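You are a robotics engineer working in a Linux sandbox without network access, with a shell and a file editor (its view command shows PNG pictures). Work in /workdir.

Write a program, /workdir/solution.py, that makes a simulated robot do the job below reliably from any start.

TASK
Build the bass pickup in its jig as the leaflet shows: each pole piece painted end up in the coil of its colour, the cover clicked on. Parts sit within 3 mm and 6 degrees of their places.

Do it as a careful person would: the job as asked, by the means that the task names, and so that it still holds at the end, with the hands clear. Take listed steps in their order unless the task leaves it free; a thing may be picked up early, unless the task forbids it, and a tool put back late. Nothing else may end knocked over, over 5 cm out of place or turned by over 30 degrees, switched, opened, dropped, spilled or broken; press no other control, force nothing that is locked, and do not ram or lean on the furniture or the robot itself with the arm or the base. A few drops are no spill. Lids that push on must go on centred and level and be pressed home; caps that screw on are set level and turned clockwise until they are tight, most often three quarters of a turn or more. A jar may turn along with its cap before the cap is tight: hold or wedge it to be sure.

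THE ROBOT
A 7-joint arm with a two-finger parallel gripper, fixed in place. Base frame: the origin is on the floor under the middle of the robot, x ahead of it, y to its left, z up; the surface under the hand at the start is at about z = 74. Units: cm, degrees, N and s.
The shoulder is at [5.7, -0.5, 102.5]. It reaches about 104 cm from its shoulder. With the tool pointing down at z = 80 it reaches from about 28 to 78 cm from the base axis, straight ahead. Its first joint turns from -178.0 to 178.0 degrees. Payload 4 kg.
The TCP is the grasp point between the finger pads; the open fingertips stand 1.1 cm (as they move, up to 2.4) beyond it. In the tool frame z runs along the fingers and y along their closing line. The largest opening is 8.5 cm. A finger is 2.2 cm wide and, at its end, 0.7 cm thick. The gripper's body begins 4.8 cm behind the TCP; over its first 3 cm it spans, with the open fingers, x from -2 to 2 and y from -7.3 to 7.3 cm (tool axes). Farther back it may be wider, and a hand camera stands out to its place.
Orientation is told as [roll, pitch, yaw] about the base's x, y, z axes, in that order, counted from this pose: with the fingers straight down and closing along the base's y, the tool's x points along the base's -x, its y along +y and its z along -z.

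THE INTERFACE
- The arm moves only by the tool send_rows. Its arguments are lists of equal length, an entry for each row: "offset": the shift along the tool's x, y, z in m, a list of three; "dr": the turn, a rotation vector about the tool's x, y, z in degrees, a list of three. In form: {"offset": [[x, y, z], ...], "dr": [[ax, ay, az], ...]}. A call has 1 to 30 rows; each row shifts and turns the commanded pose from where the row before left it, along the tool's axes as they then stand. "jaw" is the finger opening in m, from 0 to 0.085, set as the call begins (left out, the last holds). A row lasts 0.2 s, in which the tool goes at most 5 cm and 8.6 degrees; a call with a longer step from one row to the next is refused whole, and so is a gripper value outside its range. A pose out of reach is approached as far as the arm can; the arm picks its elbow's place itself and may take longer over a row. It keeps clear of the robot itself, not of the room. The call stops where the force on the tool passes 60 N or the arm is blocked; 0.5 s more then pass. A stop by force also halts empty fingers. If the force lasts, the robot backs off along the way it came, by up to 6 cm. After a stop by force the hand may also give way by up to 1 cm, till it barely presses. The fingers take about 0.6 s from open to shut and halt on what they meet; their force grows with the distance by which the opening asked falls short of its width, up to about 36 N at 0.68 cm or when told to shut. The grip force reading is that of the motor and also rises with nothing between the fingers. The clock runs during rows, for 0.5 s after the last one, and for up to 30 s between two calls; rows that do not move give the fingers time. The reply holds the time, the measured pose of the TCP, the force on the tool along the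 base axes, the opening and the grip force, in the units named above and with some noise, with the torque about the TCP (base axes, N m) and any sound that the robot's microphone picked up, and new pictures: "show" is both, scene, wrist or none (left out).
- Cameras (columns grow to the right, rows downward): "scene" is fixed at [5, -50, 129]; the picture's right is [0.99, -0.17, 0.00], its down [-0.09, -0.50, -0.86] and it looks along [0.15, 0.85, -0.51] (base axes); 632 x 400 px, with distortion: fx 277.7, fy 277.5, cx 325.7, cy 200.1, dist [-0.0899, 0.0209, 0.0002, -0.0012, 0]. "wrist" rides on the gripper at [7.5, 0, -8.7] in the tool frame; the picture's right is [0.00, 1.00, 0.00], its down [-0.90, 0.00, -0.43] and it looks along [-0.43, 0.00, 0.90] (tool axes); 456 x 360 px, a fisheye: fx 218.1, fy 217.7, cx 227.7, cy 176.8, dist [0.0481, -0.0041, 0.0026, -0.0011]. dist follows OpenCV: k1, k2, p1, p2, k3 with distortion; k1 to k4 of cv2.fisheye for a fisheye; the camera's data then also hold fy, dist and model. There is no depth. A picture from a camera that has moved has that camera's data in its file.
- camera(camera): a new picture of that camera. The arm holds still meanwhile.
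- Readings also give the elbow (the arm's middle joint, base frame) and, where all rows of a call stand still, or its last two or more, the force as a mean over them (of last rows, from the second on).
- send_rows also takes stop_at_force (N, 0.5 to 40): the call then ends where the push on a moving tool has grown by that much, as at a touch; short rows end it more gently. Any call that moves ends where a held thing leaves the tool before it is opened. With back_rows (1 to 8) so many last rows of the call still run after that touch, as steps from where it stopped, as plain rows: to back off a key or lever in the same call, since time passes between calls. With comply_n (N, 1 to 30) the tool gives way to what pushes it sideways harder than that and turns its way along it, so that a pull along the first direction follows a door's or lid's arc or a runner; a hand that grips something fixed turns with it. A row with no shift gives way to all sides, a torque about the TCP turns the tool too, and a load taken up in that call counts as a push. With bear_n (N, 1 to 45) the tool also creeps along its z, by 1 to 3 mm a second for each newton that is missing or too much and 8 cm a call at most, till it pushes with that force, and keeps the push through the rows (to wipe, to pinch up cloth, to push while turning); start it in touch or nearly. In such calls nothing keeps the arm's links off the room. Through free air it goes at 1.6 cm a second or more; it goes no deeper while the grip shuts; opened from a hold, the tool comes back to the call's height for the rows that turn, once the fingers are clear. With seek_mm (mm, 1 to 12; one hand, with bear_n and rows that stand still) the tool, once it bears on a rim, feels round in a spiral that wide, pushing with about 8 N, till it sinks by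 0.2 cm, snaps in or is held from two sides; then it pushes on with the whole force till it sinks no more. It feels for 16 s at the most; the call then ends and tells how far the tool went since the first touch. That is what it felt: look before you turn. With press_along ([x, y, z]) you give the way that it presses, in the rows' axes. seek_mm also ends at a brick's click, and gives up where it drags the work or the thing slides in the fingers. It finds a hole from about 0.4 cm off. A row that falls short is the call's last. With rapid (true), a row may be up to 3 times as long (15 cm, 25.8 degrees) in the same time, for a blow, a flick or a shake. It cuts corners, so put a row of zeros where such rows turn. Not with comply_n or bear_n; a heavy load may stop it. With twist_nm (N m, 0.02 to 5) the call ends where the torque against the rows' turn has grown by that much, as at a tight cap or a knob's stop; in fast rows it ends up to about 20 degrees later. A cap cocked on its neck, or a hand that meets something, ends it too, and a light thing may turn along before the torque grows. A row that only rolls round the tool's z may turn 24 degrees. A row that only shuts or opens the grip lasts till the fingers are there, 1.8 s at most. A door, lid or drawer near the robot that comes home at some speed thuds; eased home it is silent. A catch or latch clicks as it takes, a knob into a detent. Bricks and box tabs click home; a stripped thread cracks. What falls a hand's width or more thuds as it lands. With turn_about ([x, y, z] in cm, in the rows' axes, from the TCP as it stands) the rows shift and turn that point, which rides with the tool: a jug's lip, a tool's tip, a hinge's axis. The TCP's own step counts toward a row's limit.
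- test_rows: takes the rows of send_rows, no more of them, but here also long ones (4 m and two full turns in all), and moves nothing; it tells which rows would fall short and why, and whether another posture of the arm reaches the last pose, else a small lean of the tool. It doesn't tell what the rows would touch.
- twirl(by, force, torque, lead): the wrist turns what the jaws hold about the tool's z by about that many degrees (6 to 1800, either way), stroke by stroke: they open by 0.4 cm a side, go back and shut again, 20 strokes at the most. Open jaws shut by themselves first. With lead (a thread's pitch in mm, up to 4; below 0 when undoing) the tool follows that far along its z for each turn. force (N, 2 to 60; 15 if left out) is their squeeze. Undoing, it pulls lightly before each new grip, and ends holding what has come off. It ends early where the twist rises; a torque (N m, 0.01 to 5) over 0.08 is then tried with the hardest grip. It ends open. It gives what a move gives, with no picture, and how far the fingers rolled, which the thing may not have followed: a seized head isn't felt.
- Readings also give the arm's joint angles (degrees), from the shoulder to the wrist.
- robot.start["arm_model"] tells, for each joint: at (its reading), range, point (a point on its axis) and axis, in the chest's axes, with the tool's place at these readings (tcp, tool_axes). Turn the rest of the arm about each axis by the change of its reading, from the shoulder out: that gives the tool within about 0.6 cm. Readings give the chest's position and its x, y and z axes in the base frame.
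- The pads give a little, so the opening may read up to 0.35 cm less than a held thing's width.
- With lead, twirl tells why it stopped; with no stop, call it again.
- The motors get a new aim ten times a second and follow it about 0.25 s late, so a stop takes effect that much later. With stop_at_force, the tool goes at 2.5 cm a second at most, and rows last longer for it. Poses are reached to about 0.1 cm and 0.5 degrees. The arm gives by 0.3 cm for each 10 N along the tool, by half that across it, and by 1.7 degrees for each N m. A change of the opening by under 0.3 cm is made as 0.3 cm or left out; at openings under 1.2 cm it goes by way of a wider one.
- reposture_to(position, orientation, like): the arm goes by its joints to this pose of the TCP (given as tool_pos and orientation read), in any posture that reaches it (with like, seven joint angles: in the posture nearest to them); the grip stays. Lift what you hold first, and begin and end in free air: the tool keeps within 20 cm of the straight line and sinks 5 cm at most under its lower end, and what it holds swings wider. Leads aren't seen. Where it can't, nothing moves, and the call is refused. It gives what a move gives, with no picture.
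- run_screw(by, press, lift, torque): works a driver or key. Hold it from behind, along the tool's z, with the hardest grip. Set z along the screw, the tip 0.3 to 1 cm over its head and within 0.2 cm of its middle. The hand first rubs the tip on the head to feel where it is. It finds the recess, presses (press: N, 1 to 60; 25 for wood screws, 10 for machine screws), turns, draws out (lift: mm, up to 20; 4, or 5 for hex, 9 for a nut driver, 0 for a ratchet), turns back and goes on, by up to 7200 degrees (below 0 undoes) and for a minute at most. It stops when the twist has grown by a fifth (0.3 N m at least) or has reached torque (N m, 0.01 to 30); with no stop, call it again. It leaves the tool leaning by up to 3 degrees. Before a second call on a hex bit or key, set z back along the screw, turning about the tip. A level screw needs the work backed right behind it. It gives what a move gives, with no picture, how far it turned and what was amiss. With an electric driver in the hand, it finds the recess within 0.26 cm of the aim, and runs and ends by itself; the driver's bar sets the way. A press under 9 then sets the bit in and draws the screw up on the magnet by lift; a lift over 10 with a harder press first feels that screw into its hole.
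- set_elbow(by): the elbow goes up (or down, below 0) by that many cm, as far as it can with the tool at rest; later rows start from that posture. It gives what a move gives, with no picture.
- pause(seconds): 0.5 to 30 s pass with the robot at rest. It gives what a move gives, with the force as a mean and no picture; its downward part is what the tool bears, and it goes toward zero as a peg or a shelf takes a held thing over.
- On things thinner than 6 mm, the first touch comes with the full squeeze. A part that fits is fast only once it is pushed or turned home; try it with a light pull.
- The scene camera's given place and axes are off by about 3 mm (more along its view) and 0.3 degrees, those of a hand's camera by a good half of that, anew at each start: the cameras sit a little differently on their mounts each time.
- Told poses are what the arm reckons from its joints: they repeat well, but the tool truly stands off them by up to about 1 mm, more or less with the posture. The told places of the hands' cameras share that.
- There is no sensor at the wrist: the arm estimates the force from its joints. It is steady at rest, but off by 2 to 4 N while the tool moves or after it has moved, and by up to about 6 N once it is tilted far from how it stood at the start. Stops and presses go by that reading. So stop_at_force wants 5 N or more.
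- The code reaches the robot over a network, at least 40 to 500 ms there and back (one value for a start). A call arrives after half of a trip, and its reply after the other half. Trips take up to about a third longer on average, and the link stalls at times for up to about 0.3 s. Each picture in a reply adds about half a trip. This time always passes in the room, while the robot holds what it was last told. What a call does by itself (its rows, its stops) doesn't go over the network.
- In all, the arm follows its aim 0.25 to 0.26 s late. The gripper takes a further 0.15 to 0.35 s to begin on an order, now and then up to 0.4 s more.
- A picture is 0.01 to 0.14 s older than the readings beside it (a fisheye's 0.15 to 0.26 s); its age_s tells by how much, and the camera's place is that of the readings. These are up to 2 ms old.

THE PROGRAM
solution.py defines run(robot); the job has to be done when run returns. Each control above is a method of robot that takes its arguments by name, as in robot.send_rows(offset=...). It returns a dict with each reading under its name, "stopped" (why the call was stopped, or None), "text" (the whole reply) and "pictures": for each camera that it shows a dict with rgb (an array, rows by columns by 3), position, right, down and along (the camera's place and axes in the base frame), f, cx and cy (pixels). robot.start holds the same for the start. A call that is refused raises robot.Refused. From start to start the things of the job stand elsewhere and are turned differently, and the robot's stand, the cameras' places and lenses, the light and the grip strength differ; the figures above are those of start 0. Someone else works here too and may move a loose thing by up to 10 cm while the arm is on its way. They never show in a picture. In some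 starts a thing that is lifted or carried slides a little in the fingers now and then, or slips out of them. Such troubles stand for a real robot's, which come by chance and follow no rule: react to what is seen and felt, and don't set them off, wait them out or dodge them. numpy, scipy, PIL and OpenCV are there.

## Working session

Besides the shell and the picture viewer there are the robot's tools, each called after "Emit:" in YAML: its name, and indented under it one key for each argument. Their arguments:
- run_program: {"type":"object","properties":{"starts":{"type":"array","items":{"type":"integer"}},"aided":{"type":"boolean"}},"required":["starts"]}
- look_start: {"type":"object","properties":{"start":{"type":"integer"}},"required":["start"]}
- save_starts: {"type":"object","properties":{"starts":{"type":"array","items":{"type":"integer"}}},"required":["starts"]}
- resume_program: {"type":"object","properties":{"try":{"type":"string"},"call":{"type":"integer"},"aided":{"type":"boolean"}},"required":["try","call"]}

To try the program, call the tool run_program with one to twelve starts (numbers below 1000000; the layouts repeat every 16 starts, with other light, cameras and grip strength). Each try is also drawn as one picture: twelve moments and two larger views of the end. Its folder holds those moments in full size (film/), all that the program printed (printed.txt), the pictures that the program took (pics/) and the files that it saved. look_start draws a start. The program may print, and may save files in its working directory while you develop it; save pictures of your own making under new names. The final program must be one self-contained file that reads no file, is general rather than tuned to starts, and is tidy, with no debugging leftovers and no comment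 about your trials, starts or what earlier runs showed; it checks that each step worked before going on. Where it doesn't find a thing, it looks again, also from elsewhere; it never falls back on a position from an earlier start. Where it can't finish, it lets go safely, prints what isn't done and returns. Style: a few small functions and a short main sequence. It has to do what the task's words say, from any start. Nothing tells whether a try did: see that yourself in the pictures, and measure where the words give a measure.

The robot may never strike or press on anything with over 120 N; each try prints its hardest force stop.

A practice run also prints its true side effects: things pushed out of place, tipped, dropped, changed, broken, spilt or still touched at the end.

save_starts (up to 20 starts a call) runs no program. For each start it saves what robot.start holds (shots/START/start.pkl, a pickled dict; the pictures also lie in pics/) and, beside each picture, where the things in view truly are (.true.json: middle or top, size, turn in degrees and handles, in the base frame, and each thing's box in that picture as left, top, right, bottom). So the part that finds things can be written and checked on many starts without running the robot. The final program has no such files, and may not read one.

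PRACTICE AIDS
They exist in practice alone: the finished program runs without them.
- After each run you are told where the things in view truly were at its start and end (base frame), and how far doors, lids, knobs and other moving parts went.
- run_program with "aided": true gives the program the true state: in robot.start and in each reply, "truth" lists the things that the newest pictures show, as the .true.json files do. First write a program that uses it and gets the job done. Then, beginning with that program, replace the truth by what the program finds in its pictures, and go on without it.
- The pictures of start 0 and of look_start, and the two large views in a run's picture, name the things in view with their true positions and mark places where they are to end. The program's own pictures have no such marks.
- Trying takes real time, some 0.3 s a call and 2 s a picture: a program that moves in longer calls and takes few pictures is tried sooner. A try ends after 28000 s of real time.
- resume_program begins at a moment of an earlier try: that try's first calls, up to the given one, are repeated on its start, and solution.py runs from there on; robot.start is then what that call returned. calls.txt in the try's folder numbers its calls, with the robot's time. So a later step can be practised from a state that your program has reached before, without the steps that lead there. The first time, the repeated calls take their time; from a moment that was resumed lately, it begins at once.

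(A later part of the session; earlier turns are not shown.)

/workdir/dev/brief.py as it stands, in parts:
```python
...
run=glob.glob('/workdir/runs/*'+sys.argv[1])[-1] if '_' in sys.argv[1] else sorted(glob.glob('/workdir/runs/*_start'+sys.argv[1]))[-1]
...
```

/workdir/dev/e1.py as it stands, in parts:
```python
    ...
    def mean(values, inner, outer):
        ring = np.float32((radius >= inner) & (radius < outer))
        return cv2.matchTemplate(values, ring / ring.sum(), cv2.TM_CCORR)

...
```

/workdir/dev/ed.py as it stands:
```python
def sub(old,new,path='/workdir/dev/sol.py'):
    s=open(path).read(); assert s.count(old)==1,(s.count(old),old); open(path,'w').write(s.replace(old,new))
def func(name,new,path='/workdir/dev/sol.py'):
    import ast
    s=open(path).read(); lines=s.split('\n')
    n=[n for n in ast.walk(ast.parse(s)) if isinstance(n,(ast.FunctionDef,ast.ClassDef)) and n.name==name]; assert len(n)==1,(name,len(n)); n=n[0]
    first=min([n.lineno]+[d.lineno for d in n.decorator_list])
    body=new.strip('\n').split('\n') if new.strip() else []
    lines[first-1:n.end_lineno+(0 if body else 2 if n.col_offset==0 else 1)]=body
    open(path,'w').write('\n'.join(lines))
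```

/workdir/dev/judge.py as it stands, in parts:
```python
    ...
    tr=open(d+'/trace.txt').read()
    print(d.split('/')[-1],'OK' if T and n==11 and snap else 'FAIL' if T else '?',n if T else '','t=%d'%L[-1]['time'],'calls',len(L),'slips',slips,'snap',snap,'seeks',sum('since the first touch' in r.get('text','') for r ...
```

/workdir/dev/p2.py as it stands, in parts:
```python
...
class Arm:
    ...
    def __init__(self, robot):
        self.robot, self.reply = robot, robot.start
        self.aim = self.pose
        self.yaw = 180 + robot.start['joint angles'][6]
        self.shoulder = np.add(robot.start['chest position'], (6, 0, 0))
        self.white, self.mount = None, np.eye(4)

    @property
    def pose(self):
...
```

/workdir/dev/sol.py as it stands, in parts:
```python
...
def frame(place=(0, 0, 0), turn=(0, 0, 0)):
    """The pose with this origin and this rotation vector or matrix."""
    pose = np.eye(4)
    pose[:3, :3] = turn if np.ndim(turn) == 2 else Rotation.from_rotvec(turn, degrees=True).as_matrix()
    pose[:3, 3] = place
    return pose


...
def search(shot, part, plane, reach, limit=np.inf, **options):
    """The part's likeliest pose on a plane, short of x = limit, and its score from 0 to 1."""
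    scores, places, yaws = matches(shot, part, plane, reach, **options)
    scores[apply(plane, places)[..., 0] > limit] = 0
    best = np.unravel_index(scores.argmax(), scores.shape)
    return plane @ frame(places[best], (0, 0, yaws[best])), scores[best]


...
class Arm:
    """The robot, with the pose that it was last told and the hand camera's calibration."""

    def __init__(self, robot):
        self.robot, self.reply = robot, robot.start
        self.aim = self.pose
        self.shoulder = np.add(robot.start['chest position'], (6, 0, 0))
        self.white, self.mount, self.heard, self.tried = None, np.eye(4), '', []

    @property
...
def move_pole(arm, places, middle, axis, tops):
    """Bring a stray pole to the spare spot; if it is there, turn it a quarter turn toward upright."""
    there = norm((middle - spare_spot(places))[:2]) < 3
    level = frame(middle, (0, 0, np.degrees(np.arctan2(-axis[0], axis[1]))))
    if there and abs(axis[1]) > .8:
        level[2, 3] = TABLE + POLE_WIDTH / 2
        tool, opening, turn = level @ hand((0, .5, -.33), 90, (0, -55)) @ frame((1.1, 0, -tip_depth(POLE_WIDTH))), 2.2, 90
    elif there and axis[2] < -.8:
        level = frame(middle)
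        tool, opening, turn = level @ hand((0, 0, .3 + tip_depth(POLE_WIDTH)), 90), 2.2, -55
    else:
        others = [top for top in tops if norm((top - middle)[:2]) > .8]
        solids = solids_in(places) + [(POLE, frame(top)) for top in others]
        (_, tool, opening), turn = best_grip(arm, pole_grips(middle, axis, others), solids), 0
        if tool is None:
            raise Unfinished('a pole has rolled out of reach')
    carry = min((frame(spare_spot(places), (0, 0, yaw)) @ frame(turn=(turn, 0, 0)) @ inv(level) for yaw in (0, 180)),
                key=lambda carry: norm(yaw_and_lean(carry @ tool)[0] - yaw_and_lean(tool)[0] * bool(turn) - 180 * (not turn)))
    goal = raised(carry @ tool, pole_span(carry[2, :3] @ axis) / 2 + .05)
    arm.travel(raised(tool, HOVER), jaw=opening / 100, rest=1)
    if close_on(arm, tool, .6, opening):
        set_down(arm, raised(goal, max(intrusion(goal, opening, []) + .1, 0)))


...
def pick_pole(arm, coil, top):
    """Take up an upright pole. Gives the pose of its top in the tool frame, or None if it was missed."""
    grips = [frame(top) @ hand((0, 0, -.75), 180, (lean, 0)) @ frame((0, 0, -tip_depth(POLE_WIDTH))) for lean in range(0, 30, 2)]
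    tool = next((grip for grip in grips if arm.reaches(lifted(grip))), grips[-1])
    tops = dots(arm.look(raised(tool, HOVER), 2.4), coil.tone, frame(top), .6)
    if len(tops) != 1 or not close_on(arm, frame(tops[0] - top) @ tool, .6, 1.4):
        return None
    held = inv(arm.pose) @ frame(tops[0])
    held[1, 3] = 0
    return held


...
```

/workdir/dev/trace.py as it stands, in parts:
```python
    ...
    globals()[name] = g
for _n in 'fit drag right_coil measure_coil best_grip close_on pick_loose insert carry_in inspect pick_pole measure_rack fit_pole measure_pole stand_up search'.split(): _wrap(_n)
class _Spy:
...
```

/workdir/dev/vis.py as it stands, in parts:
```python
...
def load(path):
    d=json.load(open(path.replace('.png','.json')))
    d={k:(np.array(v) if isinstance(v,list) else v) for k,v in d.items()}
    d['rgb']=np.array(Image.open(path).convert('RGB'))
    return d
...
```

Emit:
run_program:
  starts: [160,161,165,167,171,173]
  aided: true

```text
start 160: the program ran to its end; ended at 1142 s after 616 calls; force stops 0; side effects: none; picture: runs/038_start160/film.png
truly, at the start (base frame, cm): red pickup coil middle [64.3, -24.6, 75.5], turned -80.0 degrees; red tipped pole piece middle [68.1, 8.1, 75.8], turned -90.0 degrees; blue pickup coil middle [69.5, -27.5, 75.5], turned -86.0 degrees; blue tipped pole piece middle [68.1, 16.1, 75.8], turned -90.0 degrees; blue tipped pole piece middle [68.1, 12.1, 75.8], turned -90.0 degrees; blue tipped pole piece middle [74.1, 8.1, 75.8], turned -90.0 degrees; pickup cover middle [75.5, -23.1, 75.6], turned -84.0 degrees; t-shirt middle [69.8, 40.5, 75.1], its own corners (two of the hem, then the upper outer ends) [[85.5, 45.1, 74.9], [85.5, 35.9, 75.0], [75.3, 30.5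, 75.0], [75.3, 50.6, 75.0]], the middle of its top edge [88.1, 40.5, 74.2], 29% lying open
truly, at the end (base frame, cm): red pickup coil middle [69.9, -6.9, 77.6], turned -91.0 degrees; red tipped pole piece middle [69.9, -9.8, 77.9], turned 14.0 degrees; red tipped pole piece middle [69.9, -4.0, 77.9], turned -81.0 degrees; red tipped pole piece middle [69.9, -5.9, 77.9], turned 105.0 degrees; red tipped pole piece middle [69.9, -7.9, 77.9], turned -86.0 degrees; blue pickup coil middle [72.2, -6.9, 77.6], turned -90.0 degrees; blue tipped pole piece middle [72.2, -4.1, 77.9], turned -77.0 degrees; blue tipped pole piece middle [72.2, -6.0, 77.9], turned -84.0 degrees; blue tipped pole piece middle [72.2, -7.9, 77.9], turned -87.0 degrees; blue tipped pole piece middle [72.2, -9.8, 77.9], turned -86.0 degrees; pickup cover middle [71.0, -7.0, 77.8], turned -92.0 degrees; pickup base plate middle [71.0, -7.0, 77.2], turned -90.0 degrees; pickup jig middle [71.0, -7.0, 75.6], turned -90.0 degrees; pole rack middle [71.0, 14.1, 74.7], turned -89.0 degrees; pickup leaflet middle [96.7, -6.2, 87.3], turned -89.0 degrees; coil board middle [71.0, -27.0, 74.4], turned -90.0 degrees
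seeks 1 sounds [(592, 'snap')] [(59, 'set_pole', 'injected drop'), (137, 'set_pole', 'injected drop'), (210, 'set_pole', 'injected drop'), (297, 'set_pole', 'injected drop'), (354, 'set_pole', 'injected drop'), (593, 'press_cover', 'the held thing left the tool')] cpu 83

start 161: the program ran to its end; ended at 1709 s after 811 calls; force stops 0; side effects: none; picture: runs/038_start161/film.png
truly, at the start (base frame, cm): red pickup coil middle [60.1, -13.3, 75.1], turned 174.0 degrees; blue pickup coil middle [58.5, -21.3, 75.5], turned 35.0 degrees; pickup cover middle [73.4, -17.7, 75.6], turned -30.0 degrees
truly, at the end (base frame, cm): red pickup coil middle [64.9, -2.1, 77.6], turned 90.0 degrees; red tipped pole piece middle [64.9, -1.2, 77.9], turned -106.0 degrees; red tipped pole piece middle [64.9, 0.8, 77.9], turned -165.0 degrees; red tipped pole piece middle [64.9, -5.0, 77.9], turned -107.0 degrees; red tipped pole piece middle [64.9, -3.1, 77.9], turned -107.0 degrees; blue pickup coil middle [67.2, -2.1, 77.6], turned -89.0 degrees; blue tipped pole piece middle [67.2, -1.1, 77.9], turned 73.0 degrees; blue tipped pole piece middle [67.2, 0.8, 77.9], turned -105.0 degrees; blue tipped pole piece middle [67.2, -5.0, 77.9], turned -108.0 degrees; blue tipped pole piece middle [67.2, -3.0, 77.9], turned 11.0 degrees; pickup cover middle [66.0, -2.1, 77.8], turned -90.0 degrees; pickup base plate middle [66.0, -2.1, 77.2], turned -90.0 degrees; pickup jig middle [66.0, -2.0, 75.6], turned -90.0 degrees; pole rack middle [66.2, 19.3, 74.7], turned -95.0 degrees; pickup leaflet middle [91.2, -4.1, 87.3], turned -93.0 degrees; coil board middle [66.0, -22.0, 74.4], turned -90.0 degrees
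seeks 4 sounds [(783, 'snap')] [(63, 'set_pole', 'injected drop'), (201, 'set_pole', 'injected drop'), (275, 'set_pole', 'the held thing left the tool'), (332, 'set_pole', 'injected drop'), (419, 'set_pole', 'injected drop'), (493, 'set_pole', 'injected drop'), (612, 'set_pole', 'injected drop'), (784, 'press_cover', 'the held thing left the tool')] cpu 104

start 165: the program ran to its end; ended at 1582 s after 825 calls; force stops 0; side effects: none; picture: runs/038_start165/film.png
truly, at the start (base frame, cm): red pickup coil middle [63.5, -16.5, 75.5], turned -94.0 degrees; blue pickup coil middle [69.5, -17.5, 75.5], turned -86.0 degrees; pickup cover middle [77.0, -17.0, 75.6], turned -95.0 degrees; pickup base plate middle [71.0, 3.0, 77.2], turned -90.0 degrees; pickup jig middle [71.0, 3.0, 75.6], turned -90.0 degrees; coil board middle [71.0, -17.0, 74.4], turned -90.0 degrees; pole rack middle [71.5, 24.8, 74.7], turned -96.0 degrees
truly, at the end (base frame, cm): red pickup coil middle [69.9, 3.1, 77.6], turned -90.0 degrees; red tipped pole piece middle [69.9, 4.0, 77.9], turned -107.0 degrees; red tipped pole piece middle [69.9, 5.9, 77.9], turned -77.0 degrees; red tipped pole piece middle [69.9, 0.1, 77.9], turned -109.0 degrees; red tipped pole piece middle [69.9, 2.1, 77.9], turned -109.0 degrees; blue pickup coil middle [72.2, 3.1, 77.6], turned -90.0 degrees; blue tipped pole piece middle [72.2, 4.0, 77.9], turned -106.0 degrees; blue tipped pole piece middle [72.2, 6.0, 77.9], turned -105.0 degrees; blue tipped pole piece middle [72.2, 0.1, 77.9], turned -139.0 degrees; blue tipped pole piece middle [72.2, 2.1, 77.9], turned 134.0 degrees; pickup cover middle [71.0, 3.0, 77.8], turned -90.0 degrees; pickup base plate middle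 [71.0, 3.0, 77.2], turned -90.0 degrees; pickup jig middle [71.0, 3.0, 75.6], turned -90.0 degrees; pole rack middle [71.5, 24.8, 74.7], turned -96.0 degrees; pickup leaflet middle [94.7, 0.3, 87.3], turned -87.0 degrees; coil board middle [71.0, -17.0, 74.4], turned -90.0 degrees
seeks 5 sounds [(798, 'snap')] [(59, 'set_pole', 'injected drop'), (175, 'set_pole', 'injected drop'), (278, 'set_pole', 'injected drop'), (294, 'set_pole', 'injected drop'), (393, 'set_down', 'the held thing left the tool'), (496, 'set_pole', 'injected drop'), (583, 'set_pole', 'injected drop'), (612, 'set_down', 'the held thing left the tool')] cpu 117

start 167: the program ran to its end; ended at 1140 s after 616 calls; force stops 0; side effects: none; picture: runs/038_start167/film.png
truly, at the start (base frame, cm): red pickup coil middle [53.5, -31.5, 75.5], turned -94.0 degrees; red tipped pole piece middle [58.0, 15.0, 75.8], turned -90.0 degrees; red tipped pole piece middle [58.0, 3.0, 75.8], turned -90.0 degrees; red tipped pole piece middle [64.0, 11.0, 75.8], turned -90.0 degrees; red tipped pole piece middle [64.0, 7.0, 75.8], turned -90.0 degrees; blue pickup coil middle [59.5, -32.5, 75.5], turned -86.0 degrees; blue tipped pole piece middle [58.0, 11.0, 75.8], turned -90.0 degrees; blue tipped pole piece middle [58.0, 7.0, 75.8], turned -90.0 degrees; blue tipped pole piece middle [64.0, 15.0, 75.8], turned -90.0 degrees; blue tipped pole piece middle [64.0, 3.0, 75.8], turned -90.0 degrees; pickup cover middle [67.0, -32.0, 75.6], turned -95.0 degrees; coil board middle [61.0, -32.0, 74.4], turned -90.0 degrees; pickup base plate middle [61.0, -12.0, 77.2], turned -90.0 degrees; pickup jig middle [61.0, -12.0, 75.6], turned -90.0 degrees; pickup leaflet middle [84.8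, -19.6, 87.3], turned -87.0 degrees
truly, at the end (base frame, cm): red pickup coil middle [59.9, -12.0, 77.6], turned -90.0 degrees; red tipped pole piece middle [59.9, -11.0, 77.9], turned -90.0 degrees; red tipped pole piece middle [59.9, -9.1, 77.9], turned -89.0 degrees; red tipped pole piece middle [59.9, -14.9, 77.9], turned -90.0 degrees; red tipped pole piece middle [59.9, -13.0, 77.9], turned -91.0 degrees; blue pickup coil middle [62.2, -12.0, 77.6], turned -91.0 degrees; blue tipped pole piece middle [62.1, -11.1, 77.9], turned 75.0 degrees; blue tipped pole piece middle [62.2, -9.1, 77.9], turned 108.0 degrees; blue tipped pole piece middle [62.1, -14.9, 77.9], turned -90.0 degrees; blue tipped pole piece middle [62.1, -13.0, 77.9], turned -90.0 degrees; pickup cover middle [61.0, -12.0, 77.8], turned -90.0 degrees; pickup base plate middle [61.0, -12.0, 77.2], turned -90.0 degrees; pickup jig middle [61.0, -12.0, 75.6], turned -90.0 degrees; pole rack middle [61.0, 9.0, 74.7], turned -90.0 degrees; pickup leaflet middle [84.8, -19.6, 87.3], turned -87.0 degrees; coil board middle [61.0, -32.0, 74.4], turned -90.0 degrees
seeks 0 sounds [(589, 'snap')] [(62, 'set_pole', 'injected drop'), (78, 'set_pole', 'injected drop'), (165, 'set_pole', 'injected drop'), (250, 'set_pole', 'injected drop'), (322, 'set_pole', 'injected drop'), (409, 'set_pole', 'injected drop')] cpu 80

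start 171: the program ran to its end; ended at 1211 s after 655 calls; force stops 0; side effects: none; picture: runs/038_start171/film.png
truly, at the start (base frame, cm): red pickup coil middle [53.5, -26.5, 75.5], turned -94.0 degrees; red tipped pole piece middle [58.1, 20.7, 75.8], turned -93.0 degrees; blue pickup coil middle [58.3, -20.5, 75.5], turned -101.0 degrees; blue tipped pole piece middle [57.9, 16.7, 75.8], turned -93.0 degrees; pickup cover middle [66.6, -22.4, 75.6], turned -123.0 degrees; pickup base plate middle [61.0, -7.0, 77.2], turned -90.0 degrees; pickup jig middle [61.0, -7.0, 75.6], turned -90.0 degrees; pole rack middle [60.8, 14.5, 74.7], turned -93.0 degrees; coil board middle [61.0, -27.0, 74.4], turned -90.0 degrees; pickup leaflet middle [84.5, -15.0, 87.3], turned -89.0 degrees
truly, at the end (base frame, cm): red pickup coil middle [59.9, -7.0, 77.6], turned -90.0 degrees; red tipped pole piece middle [59.9, -6.1, 77.9], turned -98.0 degrees; red tipped pole piece middle [59.9, -4.2, 77.9], turned -98.0 degrees; red tipped pole piece middle [60.0, -9.9, 77.9], turned -97.0 degrees; red tipped pole piece middle [59.9, -8.0, 77.9], turned -98.0 degrees; blue pickup coil middle [62.2, -7.1, 77.6], turned -91.0 degrees; blue tipped pole piece middle [62.2, -6.1, 77.9], turned 75.0 degrees; blue tipped pole piece middle [62.2, -4.2, 77.9], turned -104.0 degrees; blue tipped pole piece middle [62.1, -10.0, 77.9], turned -97.0 degrees; blue tipped pole piece middle [62.1, -8.0, 77.9], turned -98.0 degrees; pickup cover middle [61.0, -7.0, 77.8], turned 90.0 degrees; pickup base plate middle [61.0, -7.0, 77.2], turned -90.0 degrees; pickup jig middle [61.0, -7.0, 75.6], turned -90.0 degrees; pole rack middle [60.8, 14.5, 74.7], turned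 -93.0 degrees; pickup leaflet middle [84.5, -15.0, 87.3], turned -89.0 degrees; coil board middle [61.0, -27.0, 74.4], turned -90.0 degrees
seeks 0 sounds [(628, 'snap')] [(59, 'set_pole', 'injected drop'), (144, 'set_pole', 'injected drop'), (216, 'set_pole', 'injected drop'), (301, 'set_pole', 'injected drop'), (388, 'set_pole', 'injected drop'), (445, 'set_pole', 'injected drop')] cpu 89

start 173: the program ran to its end; ended at 2182 s after 1078 calls; force stops 0; side effects: none; picture: runs/038_start173/film.png
truly, at the start (base frame, cm): red pickup coil middle [54.9, -10.4, 75.4], turned -158.0 degrees; blue pickup coil middle [64.5, -17.5, 75.5], turned -86.0 degrees; pickup cover middle [73.9, -14.8, 75.6], turned -124.0 degrees
truly, at the end (base frame, cm): red pickup coil middle [64.9, 3.0, 77.6], turned 91.0 degrees; red tipped pole piece middle [64.9, 4.0, 77.9], turned -96.0 degrees; red tipped pole piece middle [64.9, 5.9, 77.9], turned -96.0 degrees; red tipped pole piece middle [64.9, 0.1, 77.9], turned -96.0 degrees; red tipped pole piece middle [64.9, 2.0, 77.9], turned -98.0 degrees; blue pickup coil middle [67.2, 3.0, 77.6], turned -89.0 degrees; blue tipped pole piece middle [67.2, 5.9, 77.9], turned 14.0 degrees; blue tipped pole piece middle [67.2, 0.1, 77.9], turned -146.0 degrees; blue tipped pole piece middle [67.2, 2.0, 77.9], turned -96.0 degrees; blue tipped pole piece middle [67.2, 3.9, 77.9], turned -95.0 degrees; pickup cover middle [66.0, 3.0, 77.8], turned 90.0 degrees; pickup base plate middle [66.0, 3.0, 77.2], turned -90.0 degrees; pickup jig middle [66.0, 3.0, 75.6], turned -90.0 degrees; pole rack middle [66.0, 24.6, 74.7], turned -92.0 degrees; pickup leaflet middle [90.3, 8.8, 87.3], turned -91.0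 degrees; coil board middle [66.0, -17.0, 74.4], turned -90.0 degrees
seeks 2 sounds [(1050, 'snap')] [(59, 'set_pole', 'injected drop'), (144, 'set_pole', 'injected drop'), (203, 'set_down', 'the held thing left the tool'), (258, 'set_pole', 'injected drop'), (287, 'set_down', 'the held thing left the tool'), (370, 'set_pole', 'injected drop'), (552, 'set_pole', 'injected drop'), (732, 'set_pole', 'injected drop'), (1051, 'press_cover', 'the held thing left the tool')] cpu 159
```

```bash
cd /workdir/dev; python3 judge.py 038 | sed -E 's/slips \[.*\] snap/snap/'; cat > misses.py <<'E'
import sys,subprocess,glob,re
for d in sorted(glob.glob(f'/workdir/runs/{sys.argv[1]}_start*')):
    n=d.split('/')[-1]; out=subprocess.run(['python3','brief.py',n],capture_output=True,text=True).stdout.split('\n'); print(n)
    for k,l in enumerate(out):
        if 'close_on  -> False' in l or 'left the' in l and 'press' not in l or 'insert  -> False' in l or re.search('measure_pole.*None',l):
            p=[x for x in out[:k] if 'measure_pole' in x][-1:]
            t=[re.findall(r'\[\w+P .*?t\d+\]',x) for x in out[:k]]; t=[x for x in t if x][-1:]
            print('  ',l.split()[0],l.split()[1][:12],'miss' if 'close_on  -> F' in l else 'slip' if 'left the' in l else 'ins' if 'insert' in l else 'none',p and p[0].split('coil -> ')[1].replace('best_grip  -> ','')[:110],t and t[0][-1])
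E
python3 misses.py 038
```

```text
038_start160 OK 11 t=1142 calls 597 snap [(592, 21.1)] seeks 1 miss 0 ins- 0 oor 0 []
038_start161 OK 11 t=1708 calls 788 snap [(783, 21.6)] seeks 4 miss 1 ins- 0 oor 0 []
038_start165 OK 11 t=1582 calls 802 snap [(798, 15.5)] seeks 5 miss 3 ins- 0 oor 0 []
038_start167 OK 11 t=1140 calls 593 snap [(589, 14.1)] seeks 0 miss 0 ins- 0 oor 0 []
038_start171 OK 11 t=1211 calls 632 snap [(628, 17.4)] seeks 0 miss 0 ins- 0 oor 0 []
038_start173 OK 11 t=2182 calls 1055 snap [(1050, 16.6)] seeks 2 miss 16 ins- 0 oor 32 []
038_start160
   188 look<view<me none [68.21, 18.69, 75.99] [-0.53, -0.85, 0.01] ; -20.53 (67.95 18.26 78.02 yaw 57.8 tilt 0.0) 2.06 [redP [57.5, 3.6, 74.5] 0 t90]
038_start161
   119 close_on<mov miss [52.63, 8.39, 74.47] [0.01, 1.0, 0.02] [blueP [52.6, 8.4, 74.5] 178 t90]
   275 set_pole<fil slip [52.67, 8.4, 75.06] [0.02, 0.01, 1.0] ; stand_up blue  [blueP [67.1, 0.8, 77.9] -105 t0]
038_start165
   320 close_on<mov miss [75.76, 30.51, 75.96] [-1.0, 0.09, -0.04] ; 91.23 (74.99 29.15 77.83 yaw 38.0 tilt 20.0) 2.75 [blueP [75.8, 30.5, 76.0] -97 t89]
   344 close_on<mov miss [75.75, 30.5, 75.92] [0.99, -0.12, 0.07] ; 111.57 (74.97 29.14 77.84 yaw -143.4 tilt 20.0) 2.73 [blueP [75.8, 30.5, 76.0] -97 t89]
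   367 close_on<mov miss [75.76, 30.5, 75.95] [-0.99, 0.11, -0.11] ; 126.98 (74.98 29.18 77.75 yaw 36.9 tilt 20.0) 2.72 [blueP [75.8, 30.5, 76.0] -97 t89]
038_start167
038_start171
038_start173
   203 set_down<mov slip [52.72, 13.43, 74.51] [-0.0, 1.0, 0.03] [blueP [52.8, 13.5, 74.5] 0 t90]
   395 close_on<mov miss [53.66, 15.51, 74.53] [0.49, 0.87, -0.06] [blueP [53.7, 15.5, 74.5] 149 t90]
   417 close_on<mov miss [53.66, 15.52, 74.47] [0.51, 0.86, -0.0] [blueP [53.7, 15.5, 74.5] 149 t90]
   438 close_on<mov miss [53.65, 15.5, 74.5] [0.51, 0.86, -0.02] [blueP [53.7, 15.5, 74.5] 149 t90]
   460 close_on<mov miss [53.64, 15.49, 74.5] [0.5, 0.86, -0.02] [blueP [53.7, 15.5, 74.5] 149 t90]
   481 close_on<mov miss [53.67, 15.5, 74.5] [0.5, 0.87, 0.01] [blueP [53.7, 15.5, 74.5] 149 t90]
   503 close_on<mov miss [53.67, 15.49, 74.52] [0.52, 0.85, 0.04] [blueP [53.7, 15.5, 74.5] 149 t90]
   525 close_on<mov miss [53.67, 15.49, 74.54] [0.5, 0.86, -0.02] [blueP [53.7, 15.5, 74.5] 149 t90]
   546 close_on<mov miss [53.68, 15.5, 74.52] [0.5, 0.87, 0.03] [blueP [53.7, 15.5, 74.5] 149 t90]
   577 close_on<mov miss [53.66, 15.5, 74.5] [0.52, 0.86, -0.0] [blueP [53.7, 15.5, 74.5] 149 t90]
   598 close_on<mov miss [53.65, 15.5, 74.5] [0.52, 0.85, 0.01] [blueP [53.7, 15.5, 74.5] 149 t90]
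   619 close_on<mov miss [53.66, 15.52, 74.51] [0.51, 0.86, -0.04] [blueP [53.7, 15.5, 74.5] 149 t90]
   640 close_on<mov miss [53.65, 15.5, 74.49] [0.5, 0.87, -0.0] [blueP [53.7, 15.5, 74.5] 149 t90]
   662 close_on<mov miss [53.66, 15.49, 74.5] [0.5, 0.86, 0.02] [blueP [53.7, 15.5, 74.5] 149 t90]
   683 close_on<mov miss [53.65, 15.5, 74.5] [0.53, 0.84, 0.03] [blueP [53.7, 15.5, 74.5] 149 t90]
   705 close_on<mov miss [53.66, 15.53, 74.5] [0.51, 0.86, -0.03] [blueP [53.7, 15.5, 74.5] 149 t90]
   726 close_on<mov miss [53.67, 15.51, 74.5] [0.52, 0.85, 0.03] [blueP [53.7, 15.5, 74.5] 149 t90]
```

```bash
cd /workdir/dev; grep -E "^(39[0-6]|41[3-7]) " ../runs/038_start173/trace.txt | cut -c1-330; python3 brief.py 038_start173 368 400 | cut -c1-260; python3 brief.py 038_start173 724 1000 | cut -c1-260; python3 - <<'E'
import pickle
L=pickle.load(open('/workdir/runs/038_start173/log.pkl','rb'))
for i in (391,392,393,394): print(L[i]['joint angles'], L[i]['text'][-260:] if L[i]['stopped'] or 'reach' in L[i]['text'] else '')
E
python3 brief.py 038_start165 290 400 | cut -c1-260; grep -E "^(11[4-9]) " ../runs/038_start161/trace.txt | cut -c1-330
```

```text
390 look<view<measure_pole  [53.99, 17.27, 83.36] [0.1, 0.1, -89.9] F [-1.0, 0.2, -0.8] w 8.47 t 811.8
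391 look<view<measure_pole P [53.92, 17.28, 81.47] [0.1, 0.1, -89.9] F [-1.0, 0.2, 0.2] w 8.47 t 813.0
392 move_pole<stand_up<fill_coil  [53.95, 17.24, 83.33] [0.1, 0.1, -90.0] F [-0.6, 1.2, -0.4] w 8.47 t 815.0
393 move_pole<stand_up<fill_coil  [54.48, 17.03, 83.29] [15.4, 49.9, 80.7] F [-1.0, 0.8, -1.9] w 8.47 t 821.8 out of reach, approached as far as the arm can: row 30 (row 30: joint 6 at its end (1 is at the shoulder); sho
394 close_on<move_pole<stand_up  [54.61, 17.13, 80.08] [7.8, 52.1, 71.2] F [0.1, 0.2, -1.1] w 8.47 t 824.8 out of reach, approached as far as the arm can: row 12 (row 12: joint 6 at its end (1 is at the shoulder); sho
395 close_on<move_pole<stand_up  [54.39, 17.02, 83.32] [15.2, 49.8, 80.6] F [-0.8, 0.5, -2.4] w 8.47 t 825.6
396 look<watch<changed_spots P [64.92, 2.91, 88.07] [0.1, 20.2, 179.8] F [-1.8, 0.0, -0.9] w 8.47 t 830.2
413 move_pole<stand_up<fill_coil  [53.8, 17.18, 83.31] [0.1, 0.1, -90.0] F [-0.8, 0.0, -0.8] w 8.47 t 862.9
414 move_pole<stand_up<fill_coil  [54.45, 17.18, 83.38] [16.4, 49.1, 81.5] F [-0.3, 0.7, -0.6] w 8.47 t 869.5
415 move_pole<stand_up<fill_coil  [54.49, 17.13, 83.44] [13.1, 49.6, 77.6] F [-1.1, 0.0, -1.6] w 8.47 t 870.3 out of reach, approached as far as the arm can: row 1 (row 1: joint 6 at its end (1 is at the shoulder); short
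416 close_on<move_pole<stand_up  [54.65, 17.2, 81.22] [8.5, 51.3, 72.0] F [0.4, 0.1, -2.0] w 8.47 t 872.7 out of reach, approached as far as the arm can: row 9 (row 9: joint 6 at its end (1 is at the shoulder); short
417 close_on<move_pole<stand_up  [54.57, 17.19, 83.46] [13.2, 49.5, 77.5] F [0.3, 1.3, -1.6] w 8.47 t 873.6
369 jaws<close_on<pick_pole 52.41 13.52 77.78 w 0.91   | close_on  -> True ; pick_pole blue coil -> (-0.03 0.00 1.68 yaw 0.3 tilt 0.1)
370 set_pole<fill_coil<fill_ 52.43 13.36 83.04 w 0.0 injected drop  |  [blueP [53.7, 15.5, 74.5] 149 t90]
371 jaws<let_go<set_pole 52.43 13.36 83.04 w 1.01   | 
391 look<view<measure_pole 53.92 17.28 81.47 w 8.47   | measure_pole blue coil -> [53.66, 15.51, 74.53] [0.49, 0.87, -0.06]
395 close_on<move_pole<stand 54.39 17.02 83.32 w 8.47   | close_on  -> False
726 close_on<move_pole<stand 54.65 17.1 83.35 w 8.52   | close_on  -> False ; stand_up blue coil -> None
731 jaws<close_on<pick_pole 63.03 26.61 78.57 w 0.91   | close_on  -> True ; pick_pole blue coil -> (-0.06 0.00 1.67 yaw -0.1 tilt 0.2)
732 set_pole<fill_coil<fill_ 63.1 26.04 84.18 w 0.0 injected drop  |  [blueP [65.0, 25.2, 76.0] -112 t90]
733 jaws<let_go<set_pole 63.13 26.06 84.1 w 1.01   | 
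753 look<view<measure_pole 65.08 26.78 83.05 w 8.52   | measure_pole blue coil -> [64.92, 25.15, 76.01] [0.92, -0.39, 0.02] ; best_grip  -> -30.05 (64.92 25.15 78.19 yaw -22.7 tilt 0.0) 2.06
758 jaws<close_on<move_pole 64.97 25.22 78.19 w 0.91   | close_on  -> True
764 jaws<let_go<set_down 52.5 13.5 76.76 w 1.8   |  [blueP [64.9, 25.3, 81.2] -113 t90] [red coil [64.9, 3.0, 77.6] 90 t0]
783 look<view<measure_pole 53.23 16.12 81.48 w 8.52   | measure_pole blue coil -> [52.73, 13.36, 74.51] [-0.01, 1.0, 0.04]
788 jaws<close_on<move_pole 52.68 15.27 76.48 w 0.91   | close_on  -> True [blueP [52.0, 16.7, 74.5] -33 t90]
794 jaws<let_go<set_down 52.5 11.42 77.0 w 1.8   | 
813 look<view<measure_pole 52.65 15.16 81.47 w 8.52   | measure_pole blue coil -> [52.48, 13.42, 75.06] [0.02, -0.01, 1.0] ; stand_up blue coil -> [52.48, 13.42, 76.1]
818 jaws<close_on<pick_pole 52.45 13.4 77.83 w 0.91   | close_on  -> True ; pick_pole blue coil -> (-0.04 0.00 1.73 yaw -0.0 tilt 0.1)
824 insert<set_pole<fill_coi 67.13 5.8 81.54 w 0.91   | insert  -> True [blueP [67.2, 5.8, 78.8] 21 t0]
825 jaws<let_go<set_pole 67.13 5.8 81.54 w 1.8   |  [blueP [67.2, 5.8, 77.9] 13 t0]
833 jaws<close_on<pick_pole 68.69 18.49 78.58 w 0.96   | close_on  -> True ; pick_pole blue coil -> (0.05 0.00 1.68 yaw -0.0 tilt 0.1)
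839 insert<set_pole<fill_coi 67.16 4.01 81.47 w 0.96   | insert  -> True [blueP [67.3, 4.0, 78.8] -92 t1]
840 jaws<let_go<set_pole 67.16 4.01 81.47 w 1.92   |  [blueP [67.2, 4.0, 77.9] -95 t0]
848 jaws<close_on<pick_pole 69.1 30.42 78.57 w 0.96   | close_on  -> True ; pick_pole blue coil -> (0.03 0.00 1.67 yaw 0.0 tilt 0.0)
854 insert<set_pole<fill_coi 67.16 2.04 81.51 w 0.96   | insert  -> True [blueP [67.2, 2.0, 78.8] -92 t2] [cover [73.9, -14.8, 75.6] -124 t0] [base plate [66.0, 3.0, 77.2] -90 t0] [redP [68.9, 22.5, 75.8] -92 t0]
855 jaws<let_go<set_pole 67.16 2.04 81.51 w 1.92   |  [blueP [67.2, 2.1, 77.9] -96 t0]
880 look<view<measure_pole 52.23 18.31 81.47 w 8.47   | measure_pole blue coil -> [52.01, 16.67, 74.56] [0.53, 0.85, -0.07] ; best_grip  -> -32.30 (52.01 16.67 76.65 yaw -122.1 tilt 0.0) 2.06
886 jaws<close_on<move_pole 52.0 16.67 76.58 w 0.91   | close_on  -> True
893 jaws<let_go<set_down 52.45 13.45 76.6 w 1.8   |  [blueP [52.5, 13.4, 74.5] -180 t90]
912 look<view<measure_pole 52.74 15.6 81.52 w 8.47   | measure_pole blue coil -> [52.45, 13.34, 74.48] [-0.01, -1.0, 0.01]
917 jaws<close_on<move_pole 52.46 11.51 76.43 w 0.96   | close_on  -> True
923 jaws<let_go<set_down 52.43 15.43 76.9 w 1.92   |  [blueP [52.5, 13.5, 75.1] -149 t2] [blue coil [67.2, 3.0, 77.6] -90 t0]
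942 look<view<measure_pole 52.64 15.28 81.44 w 8.52   | measure_pole blue coil -> [52.48, 13.5, 75.06] [0.0, -0.02, 1.0] ; stand_up blue coil -> [52.48, 13.5, 76.1]
947 jaws<close_on<pick_pole 52.42 13.53 77.74 w 0.96   | close_on  -> True ; pick_pole blue coil -> (-0.02 0.00 1.64 yaw -0.0 tilt 0.3)
953 insert<set_pole<fill_coi 67.3 0.08 82.01 w 0.96 row 11: the force on the tool   |  [blueP [67.4, 0.1, 79.6] -148 t0]
954 insert<set_pole<fill_coi 67.09 0.06 80.72 w 0.96 row 3: it sank and bears again  |  [blueP [67.2, 0.1, 78.1] -148 t0]
955 insert<set_pole<fill_coi 67.08 0.05 81.53 w 0.96   | insert  -> True [blueP [67.2, 0.1, 78.9] -148 t0]
956 jaws<let_go<set_pole 67.1 0.06 81.48 w 1.92   | 
966 jaws<close_on<pick_pole 62.76 18.67 78.57 w 0.96   | close_on  -> True ; pick_pole red coil -> (-0.04 0.00 1.67 yaw 0.1 tilt 0.1)
972 insert<set_pole<fill_coi 65.02 5.86 82.01 w 0.96 row 13: the force on the tool   |  [redP [65.1, 5.9, 79.3] -92 t2] [red coil [64.9, 3.0, 77.6] 90 t0]
973 insert<set_pole<fill_coi 64.96 5.89 80.65 w 0.96 row 3: it sank and bears again  |  [redP [65.0, 5.9, 78.0] -92 t2]
974 insert<set_pole<fill_coi 64.97 5.91 81.52 w 0.96   | insert  -> True [redP [65.0, 5.9, 78.8] -92 t2]
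975 jaws<let_go<set_pole 64.97 5.9 81.52 w 1.92   | 
983 jaws<close_on<pick_pole 63.19 30.56 78.59 w 0.96   | close_on  -> True ; pick_pole red coil -> (-0.07 0.00 1.69 yaw 0.1 tilt 0.1)
989 insert<set_pole<fill_coi 64.9 3.91 81.46 w 0.96   | insert  -> True [redP [64.9, 3.9, 78.7] -92 t3] [blueP [67.2, 5.9, 77.9] 13 t0]
990 jaws<let_go<set_pole 64.89 3.92 81.52 w 1.8   |  [redP [64.9, 4.0, 77.9] -97 t0]
998 jaws<close_on<pick_pole 68.96 22.36 78.61 w 0.96   | close_on  -> True ; pick_pole red coil -> (-0.12 0.00 1.71 yaw -0.1 tilt 0.2) [blueP [67.2, 3.9, 77.9] -96 t0]
[11.0, 42.8, -14.2, 91.1, 13.0, 47.6, 59.8] 
[10.6, 41.1, -14.7, 90.2, 12.5, 50.1, 60.1] 
[38.4, 78.7, 29.2, 29.0, 2.2, 117.3, -126.7] arm can: row 30 (row 30: joint 6 at its end (1 is at the shoulder); short by 0.1 cm and 6.0 degrees)
joints allow a turn about the tool's z of: [50.0, -300.0]
chest position: [-0.0, -0.01, 102.48]
chest axes: [[1.0, 0.0, 0.0], [0.0, 1.0, 0.0], [0.0, 0.0, 1.0]]
[37.0, 82.4, 23.9, 25.6, 6.0, 117.5, -135.7] arm can: row 12 (row 12: joint 6 at its end (1 is at the shoulder); short by 0.4 cm and 1.0 degrees)
joints allow a turn about the tool's z of: [40.0, -310.0]
chest position: [-0.0, -0.01, 102.48]
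chest axes: [[1.0, 0.0, 0.0], [0.0, 1.0, 0.0], [0.0, 0.0, 1.0]]
293 jaws<close_on<pick_pole 74.63 30.47 78.5 w 0.92   | close_on  -> True ; pick_pole blue coil -> (0.08 0.00 1.63 yaw -0.1 tilt 7.9)
294 set_pole<fill_coil<fill_ 74.5 30.32 82.51 w 0.0 injected drop  |  [blueP [75.8, 30.5, 76.0] -97 t89]
295 jaws<let_go<set_pole 74.5 30.32 82.51 w 1.0   | 
315 look<view<measure_pole 74.9 31.55 82.99 w 8.48   | measure_pole blue coil -> [75.76, 30.51, 75.96] [-1.0, 0.09, -0.04] ; best_grip  -> 91.23 (74.99 29.15 77.83 yaw 38.0 tilt 20.0) 2.75
320 close_on<move_pole<stand 75.01 29.16 80.36 w 2.72   | close_on  -> False
338 look<view<measure_pole 74.91 31.57 83.05 w 8.52   | measure_pole blue coil -> [75.75, 30.5, 75.92] [0.99, -0.12, 0.07] ; best_grip  -> 111.57 (74.97 29.14 77.84 yaw -143.4 tilt 20.0) 2.73
344 close_on<move_pole<stand 74.95 29.11 80.27 w 2.76   | close_on  -> False
362 look<view<measure_pole 74.95 31.36 83.0 w 8.52   | measure_pole blue coil -> [75.76, 30.5, 75.95] [-0.99, 0.11, -0.11] ; best_grip  -> 126.98 (74.98 29.18 77.75 yaw 36.9 tilt 20.0) 2.72
367 close_on<move_pole<stand 74.98 29.14 80.27 w 2.76   | close_on  -> False
385 look<view<measure_pole 74.94 31.58 83.02 w 8.52   | measure_pole blue coil -> [75.72, 30.51, 75.94] [-0.99, 0.1, -0.04] ; best_grip  -> -20.98 (75.81 30.46 78.30 yaw -6.1 tilt 10.0) 2.06
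390 jaws<close_on<move_pole 75.8 30.43 78.24 w 0.92   | close_on  -> True
393 set_down<move_pole<stand 59.44 15.38 83.2 w 0.0 row 13: the held thing left th  |  [blueP [60.4, 14.4, 74.5] -24 t90]
394 jaws<let_go<set_down 59.45 15.33 83.29 w 1.0   | 
114 look<view<measure_pole P [53.04, 10.3, 81.51] [-0.2, 0.0, -89.8] F [-0.2, -0.1, 0.2] w 8.51 t 261.5
115 move_pole<stand_up<fill_coil  [52.62, 10.26, 79.01] [-0.1, 55.1, 89.3] F [1.1, -1.5, 2.6] w 2.18 t 269.0
116 close_on<move_pole<stand_up  [52.63, 10.24, 76.44] [0.1, 55.2, 89.4] F [0.0, -1.4, 1.3] w 2.18 t 271.6
117 jaws<close_on<move_pole  [52.63, 10.25, 76.46] [0.1, 55.1, 89.4] F [0.0, -1.2, 1.4] w 0.0 t 273.6
118 jaws<close_on<move_pole  [52.63, 10.25, 76.46] [0.1, 55.1, 89.4] F [0.1, -1.3, 1.3] w 2.21 t 275.5
119 close_on<move_pole<stand_up  [52.64, 10.26, 78.95] [0.0, 55.0, 89.4] F [1.3, 1.1, 0.1] w 2.21 t 276.5
```

```bash
cd /workdir/dev; python3 - <<'E'
import pickle,glob,numpy as np,collections
R=collections.defaultdict(list)
for d in sorted(glob.glob('/workdir/runs/03[78]_start*')):
    L=pickle.load(open(d+'/log.pkl','rb'))
    for i,r in enumerate(L):
        if 'move_pole' in r.get('tag','') and abs(r['orientation'][1])>30 and r['tool_pos'][2]<78:
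            R[d[-3:],round(r['tool_pos'][0]),np.sign(r['orientation'][1]),round(r['orientation'][2]/90)].append((r['joint angles'][5],r['tool_pos'][1]))
    del L
for k,v in R.items(): v=np.array(v); print(*k,'y %.0f j6 %.0f..%.0f'%(v[:,1].mean(),v[:,0].min(),v[:,0].max()),len(v))
E
```

```text
144 57 1.0 -1 y 2 j6 60..61 4
144 57 -1.0 -1 y 5 j6 69..71 3
144 58 -1.0 -1 y 5 j6 68..68 1
144 57 1.0 1 y 5 j6 69..69 3
144 58 1.0 1 y 5 j6 70..70 2
144 58 -1.0 1 y 2 j6 54..55 2
146 53 1.0 1 y 15 j6 80..80 4
146 52 -1.0 1 y 12 j6 45..51 4
147 53 1.0 -1 y 17 j6 34..34 1
147 52 1.0 -1 y 17 j6 34..34 1
147 52 -1.0 -1 y 20 j6 75..76 2
147 52 1.0 1 y 21 j6 89..89 2
147 52 -1.0 1 y 17 j6 46..50 4
147 54 1.0 1 y 20 j6 68..68 2
150 58 1.0 -1 y -4 j6 67..67 2
150 57 1.0 -1 y -3 j6 55..63 4
150 57 -1.0 -1 y 0 j6 61..63 3
150 58 -1.0 -1 y 0 j6 61..61 1
150 57 1.0 1 y 0 j6 62..62 2
150 58 -1.0 1 y -3 j6 60..61 2
151 48 1.0 -1 y -3 j6 57..57 2
151 47 -1.0 -1 y 0 j6 54..54 2
151 47 1.0 1 y 0 j6 52..52 2
151 48 -1.0 1 y -3 j6 54..55 2
153 48 1.0 1 y 10 j6 67..68 4
153 48 -1.0 1 y 7 j6 47..56 4
156 58 1.0 1 y 5 j6 68..68 2
156 58 -1.0 1 y 1 j6 61..63 4
156 59 1.0 1 y 5 j6 53..53 2
156 58 1.0 -1 y 2 j6 60..60 2
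156 58 -1.0 -1 y 5 j6 62..62 2
157 53 1.0 1 y 16 j6 81..81 2
157 53 -1.0 1 y 12 j6 54..66 4
157 52 1.0 1 y 15 j6 57..57 2
158 47 1.0 1 y 5 j6 55..55 2
158 48 -1.0 1 y 1 j6 48..53 3
158 47 1.0 -1 y 2 j6 50..50 2
158 47 -1.0 -1 y 5 j6 56..57 2
158 48 1.0 1 y 5 j6 58..58 2
158 47 -1.0 1 y 1 j6 54..54 1
159 48 1.0 -1 y 17 j6 25..28 7
159 48 -1.0 -1 y 20 j6 70..72 2
159 47 -1.0 -1 y 21 j6 71..71 2
160 58 1.0 -1 y 2 j6 59..61 4
160 58 -1.0 -1 y 5 j6 65..68 7
160 56 1.0 -1 y -0 j6 27..28 2
160 57 1.0 -1 y 2 j6 60..60 2
160 57 -1.0 -1 y 5 j6 69..69 1
161 53 1.0 1 y 10 j6 71..72 5
161 53 -1.0 1 y 6 j6 50..51 2
161 55 1.0 -1 y 5 j6 87..87 2
161 53 -1.0 -1 y 10 j6 65..66 9
161 53 1.0 -1 y 7 j6 46..47 6
161 52 -1.0 -1 y 10 j6 67..67 1
161 51 1.0 -1 y 5 j6 19..19 2
165 57 1.0 -1 y 12 j6 41..47 6
165 57 -1.0 -1 y 15 j6 75..78 5
165 57 1.0 1 y 16 j6 86..86 2
165 57 -1.0 1 y 12 j6 42..42 2
165 58 -1.0 -1 y 15 j6 74..75 3
165 58 1.0 -1 y 12 j6 47..47 2
167 47 1.0 -1 y -3 j6 55..56 4
167 47 -1.0 -1 y 0 j6 53..55 4
167 47 1.0 1 y 0 j6 51..51 2
167 47 -1.0 1 y -3 j6 53..53 3
167 48 1.0 -1 y -5 j6 69..69 2
167 48 -1.0 -1 y 0 j6 56..56 2
167 48 1.0 1 y 3 j6 67..67 2
167 48 -1.0 1 y -3 j6 53..53 1
171 48 1.0 1 y 5 j6 58..58 2
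171 48 -1.0 1 y 2 j6 52..69 7
171 49 1.0 1 y 7 j6 83..83 2
171 47 1.0 1 y 5 j6 62..62 2
171 48 1.0 -1 y 2 j6 59..59 1
171 47 1.0 -1 y 2 j6 59..59 1
171 48 -1.0 -1 y 5 j6 46..47 3
171 46 1.0 -1 y 0 j6 14..14 2
171 47 -1.0 -1 y 5 j6 46..46 1
171 45 1.0 1 y 7 j6 29..29 2
171 47 -1.0 1 y 1 j6 70..70 1
173 53 1.0 1 y 15 j6 79..80 8
173 52 -1.0 1 y 11 j6 40..49 5
173 53 1.0 -1 y 14 j6 29..29 2
173 52 -1.0 -1 y 15 j6 70..74 4
173 53 -1.0 1 y 11 j6 40..40 1
173 52 1.0 -1 y 12 j6 40..40 2
```

```bash
cd /workdir/dev; python3 - <<'E'
from ed import *
sub("if there and abs(axis[1]) > .8:","if there and abs(axis[1]) > .97:")
sub("others = [top for top in tops if norm((top - middle)[:2]) > .8]","others = [top for top in tops if all(norm((top - spot)[:2]) > .8 for spot in (middle, *arm.emptied))]")
sub('''        self.white, self.mount, self.heard, self.tried = None, np.eye(4), '', []
''','''        self.white, self.mount = None, np.eye(4)
        self.heard, self.tried, self.emptied = '', [], []
''')
sub('''    held = inv(arm.pose) @ frame(tops[0])
''','''    arm.emptied.append(tops[0])
    held = inv(arm.pose) @ frame(tops[0])
''')
sub('''"""The robot, with the pose that it was last told and the hand camera's calibration."""''','''"""The robot, its camera's calibration, and what it remembers: its aim, sounds, tried grips, emptied holes."""''')
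E
cd ..; ./mk "liftcoil=.5,liftcover=.6,coil=.3,cover=.3,skip=1" "coil=3,cover=2"
```

```text
(no output)
```

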